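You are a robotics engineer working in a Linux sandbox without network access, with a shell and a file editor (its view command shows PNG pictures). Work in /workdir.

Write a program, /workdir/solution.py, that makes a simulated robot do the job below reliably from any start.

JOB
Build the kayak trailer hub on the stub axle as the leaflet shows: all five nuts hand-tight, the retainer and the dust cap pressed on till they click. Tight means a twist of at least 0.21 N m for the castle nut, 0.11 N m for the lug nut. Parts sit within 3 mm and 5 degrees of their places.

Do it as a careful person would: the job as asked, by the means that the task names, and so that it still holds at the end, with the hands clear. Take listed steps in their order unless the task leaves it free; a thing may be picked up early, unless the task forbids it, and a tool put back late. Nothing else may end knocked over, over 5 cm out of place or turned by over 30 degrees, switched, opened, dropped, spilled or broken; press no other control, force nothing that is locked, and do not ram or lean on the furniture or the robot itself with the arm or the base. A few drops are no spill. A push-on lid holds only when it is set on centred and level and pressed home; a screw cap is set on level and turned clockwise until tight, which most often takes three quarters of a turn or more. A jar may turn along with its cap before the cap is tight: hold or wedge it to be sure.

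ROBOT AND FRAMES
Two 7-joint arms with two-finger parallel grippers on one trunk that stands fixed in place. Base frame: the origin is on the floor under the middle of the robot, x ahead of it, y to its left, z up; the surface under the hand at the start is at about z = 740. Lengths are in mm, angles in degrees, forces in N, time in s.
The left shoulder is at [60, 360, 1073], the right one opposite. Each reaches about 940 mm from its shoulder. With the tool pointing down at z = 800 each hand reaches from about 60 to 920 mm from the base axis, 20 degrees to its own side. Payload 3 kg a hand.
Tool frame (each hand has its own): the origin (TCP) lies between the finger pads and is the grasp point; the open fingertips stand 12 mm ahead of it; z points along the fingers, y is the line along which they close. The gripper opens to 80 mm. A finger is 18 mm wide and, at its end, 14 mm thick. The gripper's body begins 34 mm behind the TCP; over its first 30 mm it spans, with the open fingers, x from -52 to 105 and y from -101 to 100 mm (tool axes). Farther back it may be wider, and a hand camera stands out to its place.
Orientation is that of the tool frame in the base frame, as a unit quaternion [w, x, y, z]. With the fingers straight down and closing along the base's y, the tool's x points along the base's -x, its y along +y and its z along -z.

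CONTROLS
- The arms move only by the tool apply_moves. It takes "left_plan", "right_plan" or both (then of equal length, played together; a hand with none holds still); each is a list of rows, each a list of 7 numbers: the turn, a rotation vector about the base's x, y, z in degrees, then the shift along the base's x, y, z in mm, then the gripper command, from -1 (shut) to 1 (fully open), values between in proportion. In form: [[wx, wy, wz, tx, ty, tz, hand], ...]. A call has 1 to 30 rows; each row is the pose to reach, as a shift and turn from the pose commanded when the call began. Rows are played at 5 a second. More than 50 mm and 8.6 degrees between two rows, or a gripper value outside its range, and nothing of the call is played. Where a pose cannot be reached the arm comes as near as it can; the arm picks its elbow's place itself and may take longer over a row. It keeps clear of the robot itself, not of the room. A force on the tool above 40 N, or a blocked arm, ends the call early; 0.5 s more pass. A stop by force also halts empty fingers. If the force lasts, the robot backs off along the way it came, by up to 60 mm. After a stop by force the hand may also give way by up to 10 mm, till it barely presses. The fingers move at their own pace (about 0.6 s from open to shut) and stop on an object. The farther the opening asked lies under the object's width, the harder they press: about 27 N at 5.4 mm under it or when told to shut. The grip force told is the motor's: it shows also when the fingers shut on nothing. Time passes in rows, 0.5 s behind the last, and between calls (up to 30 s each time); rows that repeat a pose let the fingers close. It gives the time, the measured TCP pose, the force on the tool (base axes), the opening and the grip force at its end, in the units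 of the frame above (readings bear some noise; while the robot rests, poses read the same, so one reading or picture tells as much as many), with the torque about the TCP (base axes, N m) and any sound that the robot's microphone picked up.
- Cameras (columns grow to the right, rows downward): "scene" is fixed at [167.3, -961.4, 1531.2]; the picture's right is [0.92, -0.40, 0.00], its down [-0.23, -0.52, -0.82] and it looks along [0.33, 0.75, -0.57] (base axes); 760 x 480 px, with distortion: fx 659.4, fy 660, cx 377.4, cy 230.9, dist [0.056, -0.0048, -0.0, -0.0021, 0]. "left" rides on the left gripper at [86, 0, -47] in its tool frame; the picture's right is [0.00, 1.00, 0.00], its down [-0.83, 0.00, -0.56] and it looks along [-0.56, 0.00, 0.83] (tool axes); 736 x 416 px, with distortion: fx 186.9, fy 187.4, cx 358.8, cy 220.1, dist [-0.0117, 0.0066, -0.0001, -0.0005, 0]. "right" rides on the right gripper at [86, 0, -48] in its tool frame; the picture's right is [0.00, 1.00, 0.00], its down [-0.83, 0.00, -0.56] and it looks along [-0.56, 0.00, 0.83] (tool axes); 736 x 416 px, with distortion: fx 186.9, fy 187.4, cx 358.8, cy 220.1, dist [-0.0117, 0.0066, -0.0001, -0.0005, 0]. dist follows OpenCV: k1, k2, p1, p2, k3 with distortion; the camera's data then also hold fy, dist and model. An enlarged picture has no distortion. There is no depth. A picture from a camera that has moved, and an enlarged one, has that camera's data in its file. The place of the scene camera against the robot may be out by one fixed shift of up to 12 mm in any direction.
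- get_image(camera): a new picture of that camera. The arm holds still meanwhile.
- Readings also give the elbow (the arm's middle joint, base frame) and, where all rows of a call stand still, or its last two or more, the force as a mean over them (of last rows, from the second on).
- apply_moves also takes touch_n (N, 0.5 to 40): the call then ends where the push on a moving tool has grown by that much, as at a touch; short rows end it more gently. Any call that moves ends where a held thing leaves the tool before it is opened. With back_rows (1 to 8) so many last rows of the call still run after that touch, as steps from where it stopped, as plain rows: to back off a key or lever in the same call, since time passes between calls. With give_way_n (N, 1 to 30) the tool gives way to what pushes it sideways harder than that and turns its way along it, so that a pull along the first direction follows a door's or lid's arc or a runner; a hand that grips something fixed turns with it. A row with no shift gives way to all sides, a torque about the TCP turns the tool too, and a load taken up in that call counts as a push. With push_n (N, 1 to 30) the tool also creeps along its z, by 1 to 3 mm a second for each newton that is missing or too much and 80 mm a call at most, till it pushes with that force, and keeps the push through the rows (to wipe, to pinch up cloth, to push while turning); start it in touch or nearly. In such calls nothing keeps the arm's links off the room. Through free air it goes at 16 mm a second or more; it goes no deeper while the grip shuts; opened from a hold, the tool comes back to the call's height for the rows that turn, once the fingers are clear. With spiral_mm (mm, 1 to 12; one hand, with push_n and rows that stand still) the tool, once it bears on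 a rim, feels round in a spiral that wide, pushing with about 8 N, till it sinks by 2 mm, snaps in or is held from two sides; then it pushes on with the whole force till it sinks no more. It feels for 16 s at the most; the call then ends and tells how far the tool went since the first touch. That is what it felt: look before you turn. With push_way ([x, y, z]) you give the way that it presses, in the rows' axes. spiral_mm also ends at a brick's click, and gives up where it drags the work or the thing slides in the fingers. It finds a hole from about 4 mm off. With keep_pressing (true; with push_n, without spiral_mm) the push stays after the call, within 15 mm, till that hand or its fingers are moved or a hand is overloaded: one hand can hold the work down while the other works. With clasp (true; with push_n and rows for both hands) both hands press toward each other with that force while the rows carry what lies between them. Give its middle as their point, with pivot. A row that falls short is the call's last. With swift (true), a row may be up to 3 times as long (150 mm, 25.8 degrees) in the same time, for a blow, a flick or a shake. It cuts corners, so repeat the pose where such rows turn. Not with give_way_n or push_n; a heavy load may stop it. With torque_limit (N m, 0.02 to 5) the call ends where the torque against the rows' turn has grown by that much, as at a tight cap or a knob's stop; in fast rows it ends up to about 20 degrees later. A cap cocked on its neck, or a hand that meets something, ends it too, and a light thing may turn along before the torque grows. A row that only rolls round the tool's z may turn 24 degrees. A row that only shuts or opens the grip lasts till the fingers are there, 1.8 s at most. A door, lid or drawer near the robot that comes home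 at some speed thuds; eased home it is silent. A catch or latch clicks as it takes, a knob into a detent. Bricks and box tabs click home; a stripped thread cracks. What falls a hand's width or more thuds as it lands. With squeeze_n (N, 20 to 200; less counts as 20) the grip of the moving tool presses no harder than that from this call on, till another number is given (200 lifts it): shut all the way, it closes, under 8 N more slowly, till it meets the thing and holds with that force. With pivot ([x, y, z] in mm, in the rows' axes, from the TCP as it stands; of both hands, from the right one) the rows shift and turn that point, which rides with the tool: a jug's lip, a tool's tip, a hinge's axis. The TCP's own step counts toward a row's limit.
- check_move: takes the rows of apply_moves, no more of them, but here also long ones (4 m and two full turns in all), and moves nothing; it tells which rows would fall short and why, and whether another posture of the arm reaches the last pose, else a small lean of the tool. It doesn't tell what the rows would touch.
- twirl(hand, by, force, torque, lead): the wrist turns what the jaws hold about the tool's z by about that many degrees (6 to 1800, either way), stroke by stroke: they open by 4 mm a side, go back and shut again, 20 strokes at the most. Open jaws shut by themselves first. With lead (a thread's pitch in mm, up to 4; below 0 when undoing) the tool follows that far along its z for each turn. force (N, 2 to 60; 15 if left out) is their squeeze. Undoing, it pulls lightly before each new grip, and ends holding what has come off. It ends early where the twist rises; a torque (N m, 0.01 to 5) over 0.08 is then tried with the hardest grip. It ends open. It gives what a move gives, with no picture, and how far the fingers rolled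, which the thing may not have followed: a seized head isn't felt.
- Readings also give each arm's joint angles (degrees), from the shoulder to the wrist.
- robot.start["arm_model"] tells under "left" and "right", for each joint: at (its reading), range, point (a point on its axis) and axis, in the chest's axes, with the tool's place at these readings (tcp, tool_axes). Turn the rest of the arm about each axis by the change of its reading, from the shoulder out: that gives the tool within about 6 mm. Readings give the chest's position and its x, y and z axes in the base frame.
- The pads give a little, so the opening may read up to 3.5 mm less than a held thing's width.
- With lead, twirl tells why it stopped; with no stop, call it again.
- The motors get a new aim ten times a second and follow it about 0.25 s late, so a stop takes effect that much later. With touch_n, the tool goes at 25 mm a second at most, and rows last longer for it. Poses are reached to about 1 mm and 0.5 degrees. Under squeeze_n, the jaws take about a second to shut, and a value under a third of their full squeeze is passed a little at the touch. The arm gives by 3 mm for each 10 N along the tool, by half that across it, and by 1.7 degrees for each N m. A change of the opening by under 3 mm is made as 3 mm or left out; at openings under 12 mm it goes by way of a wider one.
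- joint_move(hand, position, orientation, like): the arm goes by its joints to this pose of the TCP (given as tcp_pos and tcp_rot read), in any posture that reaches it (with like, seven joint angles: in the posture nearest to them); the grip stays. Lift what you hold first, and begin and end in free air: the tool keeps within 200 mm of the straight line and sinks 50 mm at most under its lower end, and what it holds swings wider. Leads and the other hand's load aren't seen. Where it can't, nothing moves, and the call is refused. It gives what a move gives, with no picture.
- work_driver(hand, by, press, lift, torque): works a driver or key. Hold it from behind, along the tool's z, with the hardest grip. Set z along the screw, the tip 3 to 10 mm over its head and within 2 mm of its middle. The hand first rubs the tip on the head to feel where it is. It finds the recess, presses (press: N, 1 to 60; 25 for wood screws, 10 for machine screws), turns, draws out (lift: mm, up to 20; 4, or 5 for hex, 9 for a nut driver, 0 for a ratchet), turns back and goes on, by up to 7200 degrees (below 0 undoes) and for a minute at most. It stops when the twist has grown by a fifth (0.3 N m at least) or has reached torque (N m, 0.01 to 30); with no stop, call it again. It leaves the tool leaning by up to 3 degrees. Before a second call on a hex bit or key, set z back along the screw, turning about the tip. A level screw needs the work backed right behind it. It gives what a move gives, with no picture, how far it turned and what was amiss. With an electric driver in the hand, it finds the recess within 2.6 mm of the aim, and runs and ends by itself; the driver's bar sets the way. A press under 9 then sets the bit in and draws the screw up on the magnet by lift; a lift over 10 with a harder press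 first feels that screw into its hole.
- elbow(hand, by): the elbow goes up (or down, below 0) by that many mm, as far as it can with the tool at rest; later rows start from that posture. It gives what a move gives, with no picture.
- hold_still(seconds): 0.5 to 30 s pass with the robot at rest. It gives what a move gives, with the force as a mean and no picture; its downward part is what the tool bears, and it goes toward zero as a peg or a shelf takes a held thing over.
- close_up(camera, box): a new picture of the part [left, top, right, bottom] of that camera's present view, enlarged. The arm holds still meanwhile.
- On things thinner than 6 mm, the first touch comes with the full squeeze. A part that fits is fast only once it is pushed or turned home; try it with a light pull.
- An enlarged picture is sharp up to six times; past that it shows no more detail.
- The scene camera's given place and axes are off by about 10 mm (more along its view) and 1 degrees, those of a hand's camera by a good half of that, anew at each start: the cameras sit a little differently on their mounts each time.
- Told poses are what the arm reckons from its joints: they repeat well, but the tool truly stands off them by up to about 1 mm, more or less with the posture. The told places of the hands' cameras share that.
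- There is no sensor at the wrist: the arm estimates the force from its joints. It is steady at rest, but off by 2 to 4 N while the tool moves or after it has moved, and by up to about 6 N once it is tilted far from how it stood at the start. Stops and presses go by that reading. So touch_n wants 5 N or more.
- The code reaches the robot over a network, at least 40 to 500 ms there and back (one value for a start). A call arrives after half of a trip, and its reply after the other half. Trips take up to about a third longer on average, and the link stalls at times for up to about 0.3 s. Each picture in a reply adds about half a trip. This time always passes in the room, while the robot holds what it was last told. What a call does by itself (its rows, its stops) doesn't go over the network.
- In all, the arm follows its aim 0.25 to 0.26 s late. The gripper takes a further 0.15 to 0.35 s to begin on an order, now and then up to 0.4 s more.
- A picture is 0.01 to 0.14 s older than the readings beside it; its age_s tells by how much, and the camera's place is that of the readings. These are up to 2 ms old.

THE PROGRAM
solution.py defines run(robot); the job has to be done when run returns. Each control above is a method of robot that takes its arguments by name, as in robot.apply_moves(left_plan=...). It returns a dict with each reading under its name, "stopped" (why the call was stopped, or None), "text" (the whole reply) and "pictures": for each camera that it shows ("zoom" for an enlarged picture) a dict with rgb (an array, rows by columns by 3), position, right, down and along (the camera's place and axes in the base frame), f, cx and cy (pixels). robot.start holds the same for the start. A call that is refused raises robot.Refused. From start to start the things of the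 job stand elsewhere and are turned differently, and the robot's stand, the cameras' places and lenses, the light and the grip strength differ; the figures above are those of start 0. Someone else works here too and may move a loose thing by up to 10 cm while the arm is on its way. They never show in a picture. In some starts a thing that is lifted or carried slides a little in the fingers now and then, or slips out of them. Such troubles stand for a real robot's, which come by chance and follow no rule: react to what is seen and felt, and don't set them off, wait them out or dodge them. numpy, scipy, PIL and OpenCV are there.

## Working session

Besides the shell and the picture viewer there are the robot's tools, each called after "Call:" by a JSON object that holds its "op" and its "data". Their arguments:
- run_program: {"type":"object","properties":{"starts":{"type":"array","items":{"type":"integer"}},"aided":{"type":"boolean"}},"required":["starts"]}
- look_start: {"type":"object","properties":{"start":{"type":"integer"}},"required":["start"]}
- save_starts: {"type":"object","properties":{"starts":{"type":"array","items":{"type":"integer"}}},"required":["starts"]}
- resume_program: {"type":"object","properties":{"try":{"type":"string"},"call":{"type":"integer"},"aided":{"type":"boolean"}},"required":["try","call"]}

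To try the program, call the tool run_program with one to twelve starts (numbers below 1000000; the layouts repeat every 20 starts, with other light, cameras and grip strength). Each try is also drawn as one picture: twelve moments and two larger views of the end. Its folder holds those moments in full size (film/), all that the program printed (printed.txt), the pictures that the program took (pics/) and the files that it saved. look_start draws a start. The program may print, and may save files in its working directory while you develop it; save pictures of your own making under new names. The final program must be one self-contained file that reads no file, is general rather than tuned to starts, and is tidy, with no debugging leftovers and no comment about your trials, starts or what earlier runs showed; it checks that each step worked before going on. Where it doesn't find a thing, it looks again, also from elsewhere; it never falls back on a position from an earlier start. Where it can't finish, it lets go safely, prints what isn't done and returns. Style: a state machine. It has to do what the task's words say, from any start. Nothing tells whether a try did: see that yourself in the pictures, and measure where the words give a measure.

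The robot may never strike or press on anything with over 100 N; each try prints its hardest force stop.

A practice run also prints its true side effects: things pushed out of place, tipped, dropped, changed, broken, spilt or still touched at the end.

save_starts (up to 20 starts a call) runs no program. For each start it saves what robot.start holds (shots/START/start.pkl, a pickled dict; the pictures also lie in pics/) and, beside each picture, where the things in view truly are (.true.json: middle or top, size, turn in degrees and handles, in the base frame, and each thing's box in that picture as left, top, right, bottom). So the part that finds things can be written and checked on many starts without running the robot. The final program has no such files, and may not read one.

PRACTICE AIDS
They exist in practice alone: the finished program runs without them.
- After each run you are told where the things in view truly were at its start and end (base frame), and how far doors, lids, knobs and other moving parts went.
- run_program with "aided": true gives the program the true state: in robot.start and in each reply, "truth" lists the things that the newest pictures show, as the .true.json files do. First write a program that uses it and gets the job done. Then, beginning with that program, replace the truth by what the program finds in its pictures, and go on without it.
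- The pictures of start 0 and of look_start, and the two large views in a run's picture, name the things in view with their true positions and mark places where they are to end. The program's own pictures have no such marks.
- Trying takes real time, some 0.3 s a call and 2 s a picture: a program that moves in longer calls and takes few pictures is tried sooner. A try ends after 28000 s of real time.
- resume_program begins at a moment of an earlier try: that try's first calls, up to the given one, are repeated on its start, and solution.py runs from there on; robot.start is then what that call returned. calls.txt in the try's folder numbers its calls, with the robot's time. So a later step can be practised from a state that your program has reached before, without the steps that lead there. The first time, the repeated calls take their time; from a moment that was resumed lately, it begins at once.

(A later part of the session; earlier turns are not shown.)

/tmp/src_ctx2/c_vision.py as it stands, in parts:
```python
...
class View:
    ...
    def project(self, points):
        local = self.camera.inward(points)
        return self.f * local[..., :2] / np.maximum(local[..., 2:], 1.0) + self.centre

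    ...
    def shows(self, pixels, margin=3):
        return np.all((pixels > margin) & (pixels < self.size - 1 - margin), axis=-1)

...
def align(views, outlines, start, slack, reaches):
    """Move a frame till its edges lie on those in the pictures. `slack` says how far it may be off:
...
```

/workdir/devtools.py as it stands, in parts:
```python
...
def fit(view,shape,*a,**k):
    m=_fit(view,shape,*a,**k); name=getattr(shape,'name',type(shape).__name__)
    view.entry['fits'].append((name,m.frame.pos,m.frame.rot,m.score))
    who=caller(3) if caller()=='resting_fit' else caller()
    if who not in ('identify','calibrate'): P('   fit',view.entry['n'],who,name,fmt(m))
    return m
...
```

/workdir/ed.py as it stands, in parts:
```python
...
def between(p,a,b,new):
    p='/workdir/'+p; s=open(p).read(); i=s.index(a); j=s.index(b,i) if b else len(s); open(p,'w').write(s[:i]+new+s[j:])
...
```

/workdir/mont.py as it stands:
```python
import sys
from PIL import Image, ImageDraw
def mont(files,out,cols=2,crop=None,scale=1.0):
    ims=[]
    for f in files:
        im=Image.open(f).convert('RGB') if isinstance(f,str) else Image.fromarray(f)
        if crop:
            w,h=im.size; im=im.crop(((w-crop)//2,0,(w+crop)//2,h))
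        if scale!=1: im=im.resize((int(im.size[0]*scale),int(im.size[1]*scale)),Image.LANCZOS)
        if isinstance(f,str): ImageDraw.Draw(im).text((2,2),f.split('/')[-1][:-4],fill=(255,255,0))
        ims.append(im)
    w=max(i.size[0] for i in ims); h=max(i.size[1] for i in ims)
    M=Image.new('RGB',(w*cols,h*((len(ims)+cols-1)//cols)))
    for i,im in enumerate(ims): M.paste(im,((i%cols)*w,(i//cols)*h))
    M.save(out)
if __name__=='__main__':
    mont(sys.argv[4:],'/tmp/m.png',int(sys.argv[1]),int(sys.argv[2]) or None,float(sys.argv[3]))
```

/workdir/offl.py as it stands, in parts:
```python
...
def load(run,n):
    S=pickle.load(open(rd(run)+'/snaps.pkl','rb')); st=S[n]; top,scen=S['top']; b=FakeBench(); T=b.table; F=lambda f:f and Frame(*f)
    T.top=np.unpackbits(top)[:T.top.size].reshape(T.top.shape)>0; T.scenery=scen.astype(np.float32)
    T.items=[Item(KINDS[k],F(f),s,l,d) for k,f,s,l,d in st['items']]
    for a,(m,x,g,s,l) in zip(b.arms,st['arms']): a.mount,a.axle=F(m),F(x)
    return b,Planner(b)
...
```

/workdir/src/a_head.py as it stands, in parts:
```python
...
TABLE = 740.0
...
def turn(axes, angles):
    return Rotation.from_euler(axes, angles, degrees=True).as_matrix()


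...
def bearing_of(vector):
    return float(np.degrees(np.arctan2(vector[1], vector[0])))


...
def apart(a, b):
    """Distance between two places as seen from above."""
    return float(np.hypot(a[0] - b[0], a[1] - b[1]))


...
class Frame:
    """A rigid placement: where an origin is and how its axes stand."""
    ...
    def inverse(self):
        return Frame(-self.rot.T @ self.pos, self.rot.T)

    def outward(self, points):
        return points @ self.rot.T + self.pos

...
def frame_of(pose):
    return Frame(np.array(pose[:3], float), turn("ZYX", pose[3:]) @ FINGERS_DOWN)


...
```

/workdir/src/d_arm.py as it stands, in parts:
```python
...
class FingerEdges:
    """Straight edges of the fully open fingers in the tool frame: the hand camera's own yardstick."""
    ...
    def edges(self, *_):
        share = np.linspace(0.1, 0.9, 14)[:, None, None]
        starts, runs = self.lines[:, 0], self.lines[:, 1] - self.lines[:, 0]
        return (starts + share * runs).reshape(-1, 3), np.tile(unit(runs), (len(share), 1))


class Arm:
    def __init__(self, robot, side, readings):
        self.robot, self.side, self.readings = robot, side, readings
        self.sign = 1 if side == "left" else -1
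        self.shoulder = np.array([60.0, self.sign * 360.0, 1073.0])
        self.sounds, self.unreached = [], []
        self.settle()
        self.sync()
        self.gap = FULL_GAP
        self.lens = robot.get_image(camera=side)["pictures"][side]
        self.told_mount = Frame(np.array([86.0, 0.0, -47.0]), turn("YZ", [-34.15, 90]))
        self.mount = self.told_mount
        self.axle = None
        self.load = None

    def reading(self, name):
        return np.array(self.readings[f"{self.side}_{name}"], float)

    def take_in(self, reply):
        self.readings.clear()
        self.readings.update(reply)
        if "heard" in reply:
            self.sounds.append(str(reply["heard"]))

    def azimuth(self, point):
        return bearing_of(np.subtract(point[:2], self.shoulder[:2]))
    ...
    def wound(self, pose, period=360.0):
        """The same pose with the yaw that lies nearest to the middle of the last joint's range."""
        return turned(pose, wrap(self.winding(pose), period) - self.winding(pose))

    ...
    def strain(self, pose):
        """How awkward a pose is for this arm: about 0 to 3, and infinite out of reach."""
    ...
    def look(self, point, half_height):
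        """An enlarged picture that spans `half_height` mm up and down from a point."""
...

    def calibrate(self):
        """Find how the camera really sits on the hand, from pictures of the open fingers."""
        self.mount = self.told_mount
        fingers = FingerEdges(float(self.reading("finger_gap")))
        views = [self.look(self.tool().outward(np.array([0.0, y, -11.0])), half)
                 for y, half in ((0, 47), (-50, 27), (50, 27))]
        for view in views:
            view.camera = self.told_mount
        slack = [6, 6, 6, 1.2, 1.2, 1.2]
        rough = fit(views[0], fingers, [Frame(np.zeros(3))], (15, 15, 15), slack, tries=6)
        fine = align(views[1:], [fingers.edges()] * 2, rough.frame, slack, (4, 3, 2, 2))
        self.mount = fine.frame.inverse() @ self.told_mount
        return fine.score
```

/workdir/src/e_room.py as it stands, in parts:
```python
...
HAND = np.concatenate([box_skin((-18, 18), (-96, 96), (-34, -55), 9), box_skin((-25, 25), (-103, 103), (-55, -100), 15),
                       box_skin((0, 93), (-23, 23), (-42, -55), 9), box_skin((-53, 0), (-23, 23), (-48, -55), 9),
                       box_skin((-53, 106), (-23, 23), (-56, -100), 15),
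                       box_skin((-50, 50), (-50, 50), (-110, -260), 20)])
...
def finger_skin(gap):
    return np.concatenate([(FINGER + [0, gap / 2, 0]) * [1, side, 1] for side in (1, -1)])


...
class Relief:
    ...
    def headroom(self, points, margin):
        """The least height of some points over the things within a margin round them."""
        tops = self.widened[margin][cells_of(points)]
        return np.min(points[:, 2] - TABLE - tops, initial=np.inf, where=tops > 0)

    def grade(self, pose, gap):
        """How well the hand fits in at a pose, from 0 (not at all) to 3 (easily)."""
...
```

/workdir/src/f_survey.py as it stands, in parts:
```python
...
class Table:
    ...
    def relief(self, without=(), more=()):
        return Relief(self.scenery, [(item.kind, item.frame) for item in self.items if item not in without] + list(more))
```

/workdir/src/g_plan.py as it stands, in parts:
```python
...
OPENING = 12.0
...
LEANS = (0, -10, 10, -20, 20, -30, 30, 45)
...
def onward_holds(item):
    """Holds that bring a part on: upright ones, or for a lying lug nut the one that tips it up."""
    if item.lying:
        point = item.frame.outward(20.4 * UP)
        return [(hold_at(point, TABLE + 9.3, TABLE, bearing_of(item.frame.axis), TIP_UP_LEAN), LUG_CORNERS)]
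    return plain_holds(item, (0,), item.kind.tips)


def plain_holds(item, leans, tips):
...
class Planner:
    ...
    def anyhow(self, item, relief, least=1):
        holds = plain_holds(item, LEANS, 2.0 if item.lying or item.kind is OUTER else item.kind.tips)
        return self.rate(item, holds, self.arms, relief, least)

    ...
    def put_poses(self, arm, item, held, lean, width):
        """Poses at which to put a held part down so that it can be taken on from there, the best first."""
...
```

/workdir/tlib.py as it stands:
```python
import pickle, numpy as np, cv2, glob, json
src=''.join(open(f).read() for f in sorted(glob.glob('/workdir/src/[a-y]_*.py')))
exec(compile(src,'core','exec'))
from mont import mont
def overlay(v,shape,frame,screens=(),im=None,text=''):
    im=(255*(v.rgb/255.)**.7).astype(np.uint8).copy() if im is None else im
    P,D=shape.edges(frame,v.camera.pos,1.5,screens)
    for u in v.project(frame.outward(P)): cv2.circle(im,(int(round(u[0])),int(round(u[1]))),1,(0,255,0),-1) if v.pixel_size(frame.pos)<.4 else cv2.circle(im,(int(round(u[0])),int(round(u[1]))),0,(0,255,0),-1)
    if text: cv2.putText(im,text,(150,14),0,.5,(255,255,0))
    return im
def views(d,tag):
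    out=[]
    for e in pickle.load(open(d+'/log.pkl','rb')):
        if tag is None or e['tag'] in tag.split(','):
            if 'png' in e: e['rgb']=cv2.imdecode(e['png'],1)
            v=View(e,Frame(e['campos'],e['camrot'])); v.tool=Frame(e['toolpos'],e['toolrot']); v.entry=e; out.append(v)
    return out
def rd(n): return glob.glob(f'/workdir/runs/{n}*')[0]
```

View /tmp/m.png

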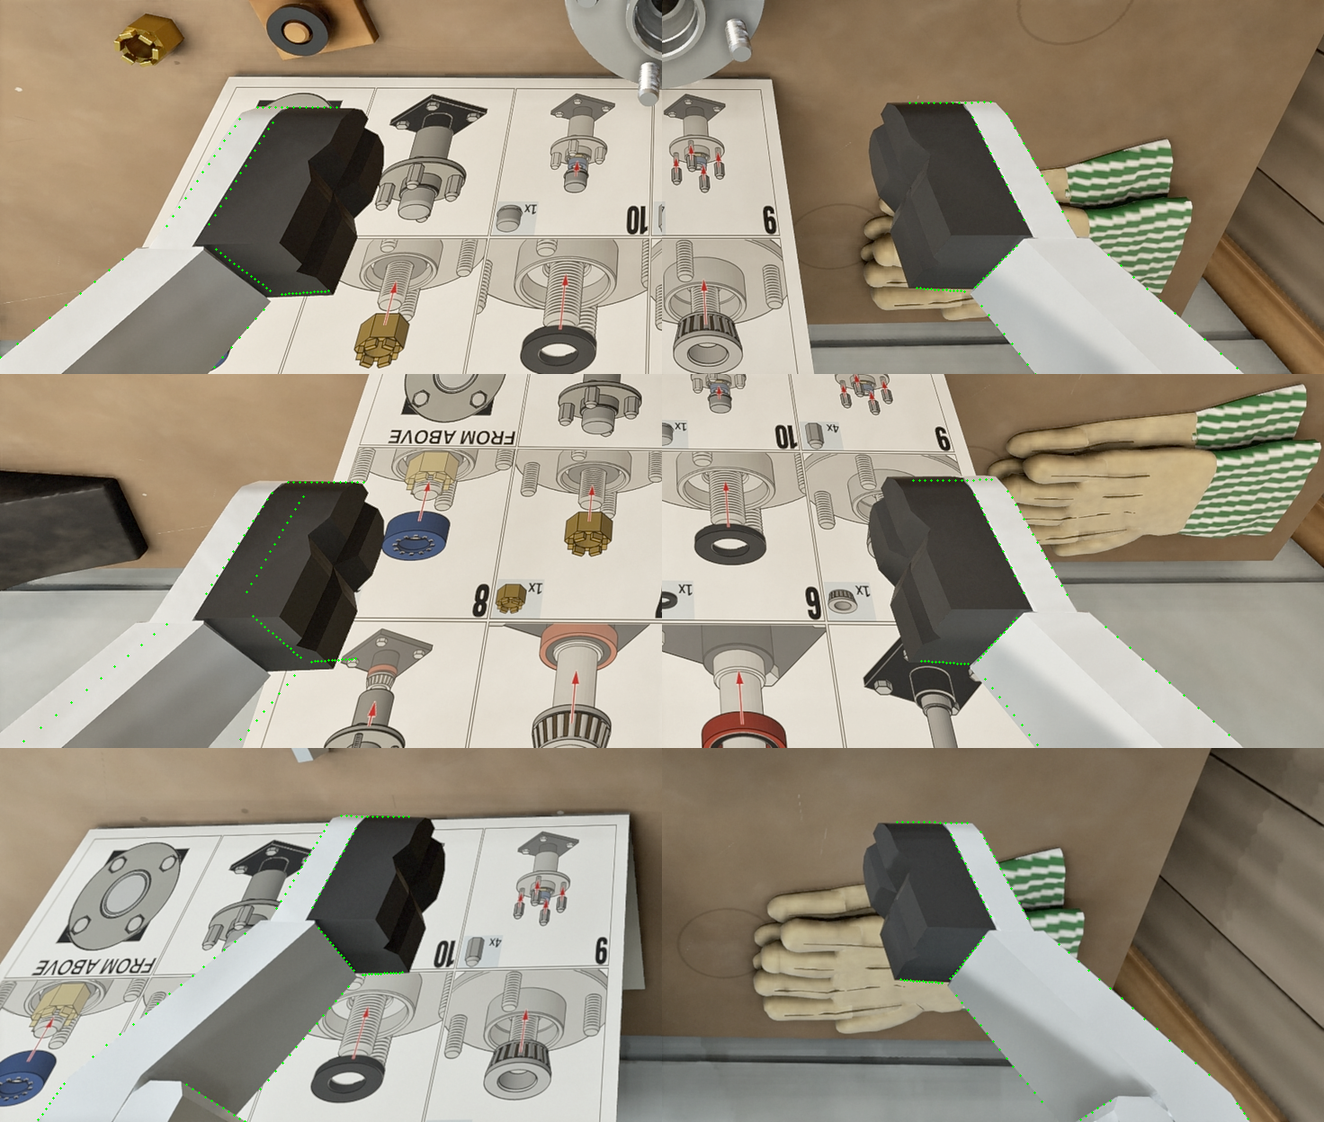

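```bash
cd /workdir; cat > t_.py <<'P'
from tlib import *
import sys,time
told=Frame(np.array([86.0, 0.0, -47.0]), turn("YZ", [-34.15, 90]))
ims=[]
for run,k in [('036_start9',k) for k in (0,3,6)]+[(f'036_start{s}',k) for s in (6,7,8,11,13) for k in (0,3)]+[('034_start1',0),('034_start2',3)]:
    V=views(rd(run),'calibrate')[k:k+3]
    fingers=FingerEdges(V[0].entry['gap'])
    for v in V: v.camera=told
    slack=[6,6,6,1.2,1.2,1.2]; t=time.time()
    G=[Frame(s*told.axis) for s in (0,-20,20)]
    rough=fit(V[0],fingers,G,(15,)*3,slack,tries=8)
    fine=align(V[1:],[fingers.edges()]*2,rough.frame,slack,(6,4,3,2,2))
    vis=np.mean([v.shows(v.project(fine.frame.outward(fingers.edges()[0]))).mean() for v in V[1:]])
    mt=fine.frame.inverse()@told
    print(run,k,(mt.pos-told.pos).round(2),((mt.pos-told.pos)@told.rot).round(1),Rotation.from_matrix(fine.frame.rot).as_rotvec(degrees=True).round(2),round(rough.score,2),round(fine.score,2),'vis %.2f'%vis,'%.1fs'%(time.time()-t))
P
python3 t_.py
```

```text
036_start9 0 [-4.64  6.23 17.16] [ 6.2 -5.8 16.8] [ 0.31  0.39 -0.6 ] 0.51 0.24 vis 0.31 1.7s
036_start9 3 [-4.6   6.23 17.24] [ 6.2 -5.9 16.8] [ 0.31  0.45 -0.6 ] 0.52 0.25 vis 0.31 1.5s
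036_start9 6 [-4.63  6.14 17.16] [ 6.1 -5.8 16.8] [ 0.33  0.39 -0.55] 0.54 0.24 vis 0.31 1.8s
036_start6 0 [2.8 2.5 6.3] [ 2.5 -5.9  3.6] [-0.75 -0.22 -0.17] 0.72 0.31 vis 0.39 1.3s
036_start6 3 [ 1.62 -0.26 -0.09] [-0.3 -1.3 -1. ] [0.28 0.18 0.59] 0.81 0.42 vis 0.49 1.4s
036_start7 0 [-2.89  1.21  3.62] [1.2 0.4 4.6] [ 0.18  0.24 -0.55] 0.77 0.38 vis 0.47 1.5s
036_start7 3 [-3.4   0.63  0.18] [0.6 2.7 2.1] [-0.23 -0.09  0.05] 0.81 0.38 vis 0.49 1.3s
036_start8 0 [ 2.51 -3.54 -2.64] [-3.5 -0.6 -3.6] [-1.08 -0.19 -0.27] 0.88 0.45 vis 0.50 1.5s
036_start8 3 [-0.48  6.3  -5.72] [ 6.3  3.6 -4.5] [-0.28 -0.1   0.4 ] 0.86 0.4 vis 0.45 1.4s
036_start11 0 [-5.86 -2.85  7.6 ] [-2.8  0.6  9.6] [ 0.17 -0.15 -0.41] 0.66 0.31 vis 0.39 1.3s
036_start11 3 [-0.85  0.54 -6.77] [ 0.5  4.5 -5.1] [-0.02  0.38  0.06] 0.83 0.38 vis 0.43 1.6s
036_start13 0 [-1.41  0.87 -4.15] [ 0.9  3.5 -2.6] [-0.01 -0.1  -0.63] 0.85 0.41 vis 0.45 1.6s
036_start13 3 [ 3.69  1.49 -3.86] [ 1.5 -0.9 -5.3] [ 0.48 -0.13 -0.09] 0.86 0.42 vis 0.50 1.6s
034_start1 0 [-9.37  1.65  7.94] [ 1.7  3.3 11.8] [-0.67  0.23 -0.69] 0.64 0.3 vis 0.39 1.5s
034_start2 3 [-7.65  2.89 10.21] [ 2.9  0.6 12.7] [ 0.48 -0.22 -0.32] 0.63 0.3 vis 0.35 1.4s
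```

```bash
cd /workdir; cat offl.py; grep -n "^CHOOSE\|^FETCH" runs/036_start19/trace.txt | head -12 | cut -c1-150;  grep -n "^CHOOSE\|^FETCH" runs/036_start8/trace.txt | head -14 | cut -c1-150; grep "item" runs/036_start8/trace.txt | head -16
```

```text
from tlib import *
KINDS={k.name:k for k in (*LEAFLET,AXLE,STAND)}
class FakeArm(Arm):
    def __init__(s,side):
        s.side=side; s.sign=1 if side=='left' else -1; s.shoulder=np.array([60.,s.sign*360.,1073.]); s.load=None; s.axle=None; s.gap=80; s.unreached=[]
    def can_follow(s,*g): return True
class FakeBench:
    def __init__(s): s.arms=[FakeArm('left'),FakeArm('right')]; s.table=Table()
    def use(s,a): return a
def load(run,n):
    S=pickle.load(open(rd(run)+'/snaps.pkl','rb')); st=S[n]; top,scen=S['top']; b=FakeBench(); T=b.table; F=lambda f:f and Frame(*f)
    T.top=np.unpackbits(top)[:T.top.size].reshape(T.top.shape)>0; T.scenery=scen.astype(np.float32)
    T.items=[Item(KINDS[k],F(f),s,l,d) for k,f,s,l,d in st['items']]
    for a,(m,x,g,s,l) in zip(b.arms,st['arms']): a.mount,a.axle=F(m),F(x)
    return b,Planner(b)
np.set_printoptions(suppress=True,linewidth=200,precision=1)
24:CHOOSE grease seal right [512. -19. 753.  30.   0.   0.] cost 0.0 put None cpu 0.0 [ 21.  48.  26.  71. -21.  65. -45.]
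25:FETCH call 113 t 161.5 grease seal
39:CHOOSE inner bearing left [627. 400. 753.   0.   0.   0.] cost 0.0 put None cpu 0.1 [ -1.  -3. -16. 120.  -1.  62. -17.]
40:FETCH call 149 t 216.5 inner bearing
55:CHOOSE castle nut left [775. 129. 758. -42.   0.   0.] cost 0.6 put [770. 270. 759.  -7.   0.   0.] cpu 0.6 [ 24.  26.  -0. 105.   0.  50.  24.]
56:FETCH call 176 t 255.3 hub
64:CHOOSE hub left [764. 466. 824.  15.   0.   0.] cost 0.0 put None cpu 0.5 [ 8. 50. -1. 84.  2. 46. -1.]
65:FETCH call 198 t 288.1 hub
80:CHOOSE outer bearing right [ 590. -115.  762.   45.    0.    0.] cost 0.1 put None cpu 0.1 [ -2.  -7.  -0. 125.  -0.  62.  -2.]
81:FETCH call 234 t 346.1 outer bearing
100:CHOOSE washer right [763. -38. 768.  -0.   0.   0.] cost 2.5 put None cpu 0.1 [32. 45.  8. 72. -7. 63. 32.]
101:FETCH call 285 t 417.5 washer
24:CHOOSE grease seal left [601. 144. 753. -60.   0.   0.] cost 0.2 put None cpu 0.1 [ 18.  -6.  -9. 124.  -1.  62.  10.]
25:FETCH call 247 t 298.8 grease seal
39:CHOOSE inner bearing right [378.  59. 753.  60.   0.   0.] cost 0.3 put None cpu 0.1 [-16.  -3.  -1. 120.  -0.  62. -17.]
40:FETCH call 289 t 359.2 inner bearing
55:CHOOSE lug nut right [ 393. -224.  754.   11.    0.    0.] cost 2.4 put [ 530. -480.  755.   31.    0.    0.] cpu 0.7 [ -1.  -0.  21. 143.   0.  38
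56:FETCH call 316 t 399.8 hub
64:CHOOSE hub right [586.  -4. 824.  15.   0.   0.] cost 0.1 put [590.   0. 825.  34.   0.   0.] cpu 1.0 [-33.  23.  16. 139. -18.  20. -33.]
65:FETCH call 339 t 432.0 hub
73:CHOOSE hub right [590.  -0. 824.  37.   0.   0.] cost 0.0 put [590.   0. 825.  34.   0.   0.] cpu 1.1 [  2.  37.  35. 105. -28.  47.  18.]
74:FETCH call 362 t 464.5 hub
82:CHOOSE hub right [590.   0. 824.  34.   0.   0.] cost 0.0 put [590.   0. 825.  34.   0.   0.] cpu 1.0 [  2.  37.  35. 105. -28.  47.  18.]
83:FETCH call 385 t 493.1 hub
91:CHOOSE hub right [591.   0. 824.  34.   0.   0.] cost 0.0 put [590.   0. 825.  34.   0.   0.] cpu 1.0 [  2.  37.  35. 106. -28.  46.  18.]
92:FETCH call 408 t 521.7 hub
   item dust cap [ 343.6 -115.8  756.5] tilt 0 yaw -0 score 0.93
   item inner bearing [378.2  58.5 747.5] tilt 0 yaw 0 score 0.76
   item lug nut [417.8 204.7 749.5] tilt 90 yaw 6 score 0.70
   item hub [586.1  -4.  786.5] tilt 0 yaw 15 score 0.65
   item grease seal [601.1 143.7 744. ] tilt 0 yaw -0 score 0.92
   item stub axle [ 500.  -200.1  809.4] tilt 0 yaw 0 score 0.61
   item outer bearing [ 473.1 -345.2  747.5] tilt 0 yaw 0 score 0.84
   item lug nut [ 391.7 -367.7  749.5] tilt 90 yaw -134 score 0.78
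   item lug nut [ 392.9 -224.2  749.5] tilt 90 yaw -103 score 0.81
   item washer [ 601.2 -377.1  759.5] tilt 0 yaw 0 score 0.87
   item washer stand [ 601.2 -377.1  752. ] tilt 0 yaw 0 score 1.00
   item retainer [ 607.5 -153.3  746. ] tilt 0 yaw 0 score 0.87
   item castle nut [ 600.6 -259.1  747. ] tilt 0 yaw 14 score 0.82
   item lug nut [ 514.5 -118.   749.5] tilt 90 yaw 178 score 0.79
```

```bash
cd /workdir; cat > t_.py <<'P'
from offl import *
for run,n,xy in (('036_start19',198,(608,29)),('036_start8',339,(514,-118))):
    b,p=load(run,n); T=b.table
    it=min(T.items,key=lambda i:apart(i.middle,xy)); print(run,it.middle,bearing_of(it.frame.axis))
    R=p.relief([it])
    for pose,w in plain_holds(it,LEANS,2.0)+onward_holds(it):
        tool=frame_of(pose); f,h=tool.outward(finger_skin(w+OPENING)),tool.outward(HAND)
        print(pose[3:5],w,'grade',R.grade(pose,w+OPENING),'fing %.0f %.0f'%(R.headroom(f,2),R.headroom(f,6)),'hand %.0f %.0f low %.0f'%(R.headroom(h,6),R.headroom(h,12),h[:,2].min()-TABLE),['%.1f'%a.strain(a.wound(pose)) for a in b.arms])
    E=p.anyhow(it,R)
    for e in E[:5]:
        print(e.arm.side,e.grasp,e.cost,len(p.put_poses(e.arm,it,frame_of(e.grasp).inverse()@it.frame,e.grasp[4],e.width)))
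P
python3 t_.py; grep "cannot follow" runs/036_start8/trace.txt | sort | uniq -c | head
```

```text
036_start19 [608.2  29.4 749.5] 146.76530896369331
[146.8   0. ] 22.0 grade 0 fing -12 -12 hand -90 -90 low 48 ['4.0', '0.6']
[146.8 -10. ] 22.0 grade 0 fing -11 -12 hand -91 -92 low 39 ['4.2', '1.0']
[146.8  10. ] 22.0 grade 0 fing -14 -14 hand -92 -94 low 45 ['4.0', '0.9']
[146.8 -20. ] 22.0 grade 0 fing -10 -10 hand -88 -91 low 23 ['4.3', '1.4']
[146.8  20. ] 22.0 grade 0 fing -14 -14 hand -91 -94 low 41 ['4.0', '1.3']
[146.8 -30. ] 22.0 grade 0 fing -8 -10 hand -84 -89 low 6 ['5.1', '1.8']
[146.8  30. ] 22.0 grade 0 fing -14 -14 hand -89 -93 low 31 ['4.0', '1.6']
[146.8  45. ] 22.0 grade 0 fing -11 -14 hand -86 -92 low 12 ['4.0', '1.9']
[236.8   0. ] 30.284218415605544 grade 0 fing -6 -6 hand -82 -82 low 48 ['0.4', 'inf']
[236.8 -10. ] 30.284218415605544 grade 0 fing -7 -7 hand -99 -99 low 39 ['0.7', 'inf']
[236.8  10. ] 30.284218415605544 grade 0 fing -5 -5 hand -70 -70 low 45 ['0.7', 'inf']
[236.8 -20. ] 30.284218415605544 grade 0 fing -7 -7 hand -113 -116 low 23 ['1.1', 'inf']
[236.8  20. ] 30.284218415605544 grade 0 fing -2 -4 hand -52 -55 low 41 ['1.1', 'inf']
[236.8 -30. ] 30.284218415605544 grade 0 fing -4 -7 hand -129 -133 low 6 ['1.4', 'inf']
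[236.8  30. ] 30.284218415605544 grade 0 fing -0 -4 hand 12 -21 low 31 ['1.4', 'inf']
[236.8  45. ] 30.284218415605544 grade 0 fing 0 -2 hand -7 -7 low 12 ['1.8', 'inf']
[326.8   0. ] 22.0 grade 0 fing -12 -12 hand -90 -90 low 48 ['0.0', '1.3']
[326.8 -10. ] 22.0 grade 0 fing -14 -14 hand -92 -94 low 39 ['0.0', '1.6']
[326.8  10. ] 22.0 grade 0 fing -11 -12 hand -91 -92 low 45 ['0.2', '1.7']
[326.8 -20. ] 22.0 grade 0 fing -14 -14 hand -91 -94 low 23 ['0.0', '2.0']
[326.8  20. ] 22.0 grade 0 fing -10 -10 hand -88 -91 low 41 ['0.4', '2.0']
[326.8 -30. ] 22.0 grade 0 fing -14 -14 hand -89 -93 low 6 ['0.0', '2.3']
[326.8  30. ] 22.0 grade 0 fing -8 -10 hand -84 -89 low 31 ['1.2', '2.4']
[326.8  45. ] 22.0 grade 0 fing -9 -9 hand -12 -86 low 12 ['inf', '3.4']
[416.8   0. ] 30.284218415605544 grade 0 fing -6 -6 hand 4 4 low 48 ['3.2', '0.2']
[416.8 -10. ] 30.284218415605544 grade 0 fing -5 -5 hand 20 20 low 39 ['3.5', '0.4']
[416.8  10. ] 30.284218415605544 grade 0 fing -7 -7 hand -49 -86 low 45 ['3.5', '0.5']
[416.8 -20. ] 30.284218415605544 grade 0 fing -2 -4 hand 4 4 low 23 ['3.9', '0.5']
[416.8  20. ] 30.284218415605544 grade 0 fing -7 -7 hand -96 -96 low 41 ['3.8', '1.2']
[416.8 -30. ] 30.284218415605544 grade 0 fing -0 -4 hand -13 -13 low 6 ['4.2', '0.6']
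[416.8  30. ] 30.284218415605544 grade 0 fing -4 -7 hand -108 -108 low 31 ['4.1', 'inf']
[416.8  45. ] 30.284218415605544 grade 0 fing -2 -7 hand -126 -126 low 12 ['4.6', 'inf']
[146.8  50. ] 22.0 grade 0 fing -12 -12 hand -13 -86 low 7 ['4.0', '2.1']
036_start8 [ 514.5 -118.   749.5] 155.56886973650316
[155.6   0. ] 22.0 grade 0 fing -6 -6 hand -90 -90 low 48 ['2.0', '0.5']
[155.6 -10. ] 22.0 grade 0 fing -7 -7 hand -94 -94 low 39 ['2.3', '0.9']
[155.6  10. ] 22.0 grade 0 fing -7 -7 hand -88 -89 low 45 ['2.2', '0.8']
[155.6 -20. ] 22.0 grade 0 fing -7 -7 hand -97 -97 low 23 ['2.8', '1.3']
[155.6  20. ] 22.0 grade 0 fing -7 -7 hand -56 -85 low 41 ['2.3', '1.1']
[155.6 -30. ] 22.0 grade 0 fing -7 -7 hand -102 -102 low 6 ['3.7', '1.6']
[155.6  30. ] 22.0 grade 0 fing -7 -7 hand -35 -35 low 31 ['2.4', '1.3']
[155.6  45. ] 22.0 grade 0 fing -7 -7 hand -38 -44 low 12 ['2.6', '1.7']
[245.6   0. ] 30.284218415605544 grade 0 fing 13 -6 hand -37 -37 low 48 ['0.9', 'inf']
[245.6 -10. ] 30.284218415605544 grade 0 fing 23 -4 hand -52 -54 low 39 ['1.2', 'inf']
[245.6  10. ] 30.284218415605544 grade 0 fing 11 -7 hand -64 -86 low 45 ['1.3', 'inf']
[245.6 -20. ] 30.284218415605544 grade 0 fing inf -2 hand -67 -67 low 23 ['1.5', 'inf']
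[245.6  20. ] 30.284218415605544 grade 0 fing 6 -4 hand -96 -96 low 41 ['1.6', 'inf']
[245.6 -30. ] 30.284218415605544 grade 0 fing inf 0 hand -81 -83 low 6 ['1.8', 'inf']
[245.6  30. ] 30.284218415605544 grade 0 fing 5 -1 hand -108 -108 low 31 ['2.0', 'inf']
[245.6  45. ] 30.284218415605544 grade 0 fing 2 -2 hand -126 -126 low 12 ['2.9', 'inf']
[335.6   0. ] 22.0 grade 0 fing -6 -6 hand -90 -90 low 48 ['0.7', '0.2']
[335.6 -10. ] 22.0 grade 0 fing -7 -7 hand -88 -89 low 39 ['0.8', '0.5']
[335.6  10. ] 22.0 grade 0 fing -7 -7 hand -94 -94 low 45 ['1.0', '0.6']
[335.6 -20. ] 22.0 grade 0 fing -7 -7 hand -56 -85 low 23 ['0.9', '0.8']
[335.6  20. ] 22.0 grade 0 fing -7 -7 hand -97 -97 low 41 ['1.4', '1.0']
[335.6 -30. ] 22.0 grade 0 fing -7 -7 hand -35 -35 low 6 ['1.1', '1.0']
[335.6  30. ] 22.0 grade 0 fing -7 -7 hand -102 -102 low 31 ['2.3', '1.3']
[335.6  45. ] 22.0 grade 0 fing -7 -7 hand -105 -111 low 12 ['inf', '1.8']
[425.6   0. ] 30.284218415605544 grade 0 fing 13 -6 hand -82 -82 low 48 ['inf', '0.2']
[425.6 -10. ] 30.284218415605544 grade 0 fing 11 -7 hand -98 -99 low 39 ['inf', '0.4']
[425.6  10. ] 30.284218415605544 grade 0 fing 23 -4 hand -70 -71 low 45 ['inf', '0.5']
[425.6 -20. ] 30.284218415605544 grade 0 fing 6 -4 hand -113 -116 low 23 ['inf', '0.6']
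[425.6  20. ] 30.284218415605544 grade 0 fing inf -2 hand -52 -55 low 41 ['inf', '0.8']
[425.6 -30. ] 30.284218415605544 grade 0 fing 5 -1 hand -129 -133 low 6 ['inf', '0.9']
[425.6  30. ] 30.284218415605544 grade 0 fing inf 0 hand -62 -62 low 31 ['inf', '1.2']
[425.6  45. ] 30.284218415605544 grade 0 fing inf 3 hand -81 -81 low 12 ['inf', '1.6']
[155.6  50. ] 22.0 grade 0 fing -6 -6 hand -32 -46 low 7 ['2.6', '1.8']
```

```bash
cd /workdir; cat sumr.py; python3 sumr.py 036; python3 - <<'P'
import glob,re,numpy as np
for d in sorted(glob.glob('/workdir/runs/03[46]_*')):
    prev=None
    for l in open(d+'/trace.txt'):
        if l.startswith('FETCH'): prev=None; name=l.split()[5:]
        m=re.match(r'\s+held \[(.*?)\] \[(.*?)\] gap (.*)',l)
        if m:
            v=np.array([float(x) for x in (m[1]+' '+m[2]+' '+m[3]).split()])
            if prev is not None and (np.abs(v-prev)[:3].max()>0.8 or np.abs(v-prev)[3:5].max()>2): print(d[-11:],name,prev,v)
            prev=v
P
```

```text
import sys,glob,re,collections,numpy as np
D=collections.defaultdict(list); H=collections.defaultdict(list)
for d in sorted(sum((glob.glob(f'runs/{r}_*') for r in sys.argv[1:]),[])):
    try: L=open(d+'/trace.txt').read().split('\n')
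    except: continue
    for l in L:
        m=re.match(r'   fit \d+ (\w+) (.*?) \[.*score (\S+)',l)
        if m: D[m[1],m[2]].append(float(m[3]))
        m=re.match(r'   inspect (.*) high (\S+) off',l)
        if m: H[m[1]].append(m[2])
for k in sorted(D): print(k,len(D[k]),np.sort(D[k])[:4],'med %.2f'%np.median(D[k]))
for k in H: print(k,' '.join(H[k]))
('gauge', 'Shape') 44 [0.49 0.52 0.56 0.56] med 0.67
('in_hand', 'castle nut') 22 [0.58 0.58 0.59 0.6 ] med 0.67
('in_hand', 'dust cap') 10 [0.63 0.66 0.7  0.74] med 0.80
('in_hand', 'grease seal') 22 [0.83 0.9  0.91 0.92] med 0.96
('in_hand', 'hub') 110 [0.61 0.62 0.63 0.63] med 0.76
('in_hand', 'inner bearing') 22 [0.67 0.68 0.68 0.7 ] med 0.73
('in_hand', 'lug nut') 152 [0.43 0.45 0.45 0.46] med 0.70
('in_hand', 'outer bearing') 16 [0.64 0.66 0.67 0.68] med 0.72
('in_hand', 'retainer') 14 [0.77 0.79 0.84 0.86] med 0.88
('in_hand', 'washer') 17 [0.73 0.75 0.77 0.77] med 0.89
('inspect', 'castle nut') 14 [0.64 0.66 0.66 0.68] med 0.71
('inspect', 'dust cap') 10 [0.77 0.8  0.82 0.83] med 0.85
('inspect', 'grease seal') 11 [0.71 0.78 0.84 0.88] med 0.92
('inspect', 'hub') 8 [0.37 0.42 0.68 0.7 ] med 0.71
('inspect', 'inner bearing') 18 [0.3  0.3  0.32 0.33] med 0.41
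('inspect', 'lug nut') 54 [0.59 0.62 0.64 0.65] med 0.73
('inspect', 'outer bearing') 7 [0.53 0.66 0.76 0.78] med 0.78
('inspect', 'retainer') 14 [0.76 0.77 0.79 0.83] med 0.85
('inspect', 'washer') 7 [0.78 0.79 0.81 0.85] med 0.85
('pick', 'castle nut') 11 [0.61 0.61 0.64 0.66] med 0.73
('pick', 'dust cap') 5 [0.8  0.83 0.92 0.94] med 0.92
('pick', 'grease seal') 11 [0.75 0.91 0.91 0.92] med 0.93
('pick', 'hub') 49 [0.65 0.66 0.68 0.68] med 0.80
('pick', 'inner bearing') 11 [0.67 0.74 0.76 0.76] med 0.78
('pick', 'lug nut') 78 [0.46 0.46 0.48 0.49] med 0.66
('pick', 'outer bearing') 8 [0.56 0.68 0.69 0.75] med 0.77
('pick', 'retainer') 7 [0.81 0.82 0.83 0.85] med 0.85
('pick', 'washer') 9 [0.76 0.85 0.85 0.86] med 0.87
('sight_hub', 'Shape') 68 [0.37 0.43 0.47 0.48] med 0.78
grease seal 4.77 4.38 2.19 2.86 2.37 3.88 2.26 2.22 3.51 2.92 2.1
inner bearing 4.48 -2.47 1.21 2.4 -4.11 3.54 0.67 -2.08 None None None -1.0 1.82
hub 3.08 0.36 3.93 0.66 0.22 9.44 5.22
outer bearing 1.09 -0.26 -0.73 11.28 11.05 11.25 11.01
washer 0.02 -0.13 -0.31 7.65 7.55 7.84 8.77
castle nut 5.79 -0.01 6.11 -0.06 6.35 -0.03 6.33 0.62 6.35 0.22 6.35 0.3 6.39 0.1
retainer 0.83 -0.41 0.91 -0.39 1.34 -0.19 1.08 -0.04 1.29 0.12 1.08 -0.09 1.16 -0.01
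lug nut 9.27 0.75 8.94 0.57 8.8 1.13 8.78 0.33 9.15 0.74 8.79 0.16 9.03 0.61 8.93 0.32 9.49 0.23 9.21 0.06 9.33 0.24 9.03 0.17 8.81 0.92 10.25 2.14 1.68 1.86 9.81 1.11 9.41 0.8 9.17 -0.04 8.69 0.21 9.44 0.94 9.24 0.12 8.83 0.54 9.44 0.7 9.07 0.83 9.19 0.15 8.94 0.06 9.26 0.14
dust cap 0.6 -0.57 0.57 -0.66 0.75 -0.77 0.8 -0.38 -0.64 -0.45
/034_start1 ['washer'] [-0.17 -0.15 10.35  0.2  -0.1  37.8 ] [-0.22 -0.22 13.7  -0.   -0.2  37.7 ]
/034_start2 ['inner', 'bearing'] [ 4.100e-01  2.000e-02  1.349e+01 -1.000e-01  4.000e-01  4.510e+01] [ 0.34  0.05 13.38  2.4   0.2  45.1 ]
/034_start2 ['inner', 'bearing'] [ 0.000e+00  2.000e-02  1.338e+01 -2.000e-01  4.000e-01  4.510e+01] [ 0.05  0.19 14.78 -8.6   0.3  45.1 ]
/034_start2 ['lug', 'nut'] [ 14.57   0.26   0.93 -54.1   -0.5   21.  ] [ 12.73   0.18   2.2  -49.7   -0.7   21.  ]
/034_start5 ['lug', 'nut'] [ 0.52  0.07 21.61  0.3   0.2  18.6 ] [ 1.61  0.14 20.65  0.6   0.1  18.6 ]
036_start15 ['hub'] [ 0.36 -0.44 85.31 -0.3   0.3  58.2 ] [ 1.18 -0.24 85.26 -0.9   0.1  58.2 ]
036_start15 ['hub'] [ 0.49 -0.54 85.71 -0.2   0.4  58.2 ] [ 1.35 -0.22 85.67 -0.8   0.1  58.2 ]
036_start15 ['washer'] [ 1.72  0.19  9.84 -9.9   0.1  38.6 ] [ 0.9   0.1  10.41 -9.5   0.1  38.6 ]
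036_start15 ['castle', 'nut'] [-0.19 -0.06 18.78  0.3   0.4  29.4 ] [-3.100e-01  1.000e-02  2.237e+01  4.000e-01  2.000e-01  2.940e+01]
036_start15 ['retainer'] [ 0.23  0.04 14.2   0.3   0.   39.7 ] [1.500e-01 2.000e-02 1.648e+01 2.000e-01 1.000e-01 3.940e+01]
036_start15 ['lug', 'nut'] [ 1.039e+01 -2.000e-02  2.374e+01 -3.790e+01  1.000e-01  2.080e+01] [ 12.04   0.08  22.85 -38.1    1.5   20.6 ]
036_start15 ['lug', 'nut'] [-4.200e-01 -2.000e-02  2.205e+01 -1.000e-01  2.000e-01  1.860e+01] [ 0.57  0.04 21.19  0.    0.1  18.6 ]
036_start15 ['lug', 'nut'] [ 0.52  0.19 21.37  0.5  -0.3  18.6 ] [ 1.46  0.18 20.6   1.2  -0.2  18.6 ]
/036_start3 ['lug', 'nut'] [ 0.54  0.08 22.03  0.3   0.1  18.7 ] [ 1.59  0.13 20.99  0.1  -0.   18.7 ]
/036_start4 ['lug', 'nut'] [ 10.71  -0.08  24.39 -36.8    0.4   21.1 ] [ 9.850e+00 -1.000e-02  2.543e+01 -3.610e+01  0.000e+00  2.070e+01]
/036_start4 ['lug', 'nut'] [ 0.42  0.09 21.3   0.7  -0.   18.7 ] [4.90e-01 1.00e-02 2.28e+01 6.00e-01 1.00e-01 1.87e+01]
/036_start7 ['lug', 'nut'] [ 0.98 -0.09 21.76  0.7   0.1  18.6 ] [ 1.070e+00 -1.000e-02  2.317e+01  6.000e-01 -1.000e-01  1.840e+01]
```

```bash
cd /workdir; cat ed.py; cat > t_.py <<'P'
from ed import *
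# ---- calibration
between(D,'        self.mount = self.told_mount\n        fingers = FingerEdges','        return fine.score','''        self.mount = self.told_mount
        fingers = FingerEdges(float(self.reading("finger_gap")))
        slack = [6, 6, 6, 1.2, 1.2, 1.2]
        whole = self.look(self.tool().outward(np.array([0.0, 0.0, -11.0])), 52)
        whole.camera = self.told_mount
        guesses = [Frame(depth * self.told_mount.axis) for depth in (0, -20, 20)]
        rough = fit(whole, fingers, guesses, (15, 15, 15), slack, tries=8)
        self.mount = rough.frame.inverse() @ self.told_mount
        views = [self.look(self.tool().outward(np.array([0.0, y, -11.0])), 27) for y in (-50, 50)]
        for view in views:
            view.camera = self.told_mount
        fine = align(views, [fingers.edges()] * 2, rough.frame, slack, (6, 4, 3, 2, 2))
        self.mount = fine.frame.inverse() @ self.told_mount
''')
P
python3 - <<'P'
import re
s=open('/workdir/ed.py').read(); print(s)
P
```

```text
def sub(p,a,b):
    p='/workdir/'+p; s=open(p).read(); assert s.count(a)==1,(p,a,s.count(a)); open(p,'w').write(s.replace(a,b))
def between(p,a,b,new):
    p='/workdir/'+p; s=open(p).read(); i=s.index(a); j=s.index(b,i) if b else len(s); open(p,'w').write(s[:i]+new+s[j:])
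A,S,V,D,R,F,G,H,M=['src/%s.py'%n for n in 'a_head b_shapes c_vision d_arm e_room f_survey g_plan h_skills z_main'.split()]
def sub(p,a,b):
    p='/workdir/'+p; s=open(p).read(); assert s.count(a)==1,(p,a,s.count(a)); open(p,'w').write(s.replace(a,b))
def between(p,a,b,new):
    p='/workdir/'+p; s=open(p).read(); i=s.index(a); j=s.index(b,i) if b else len(s); open(p,'w').write(s[:i]+new+s[j:])
A,S,V,D,R,F,G,H,M=['src/%s.py'%n for n in 'a_head b_shapes c_vision d_arm e_room f_survey g_plan h_skills z_main'.split()]
```

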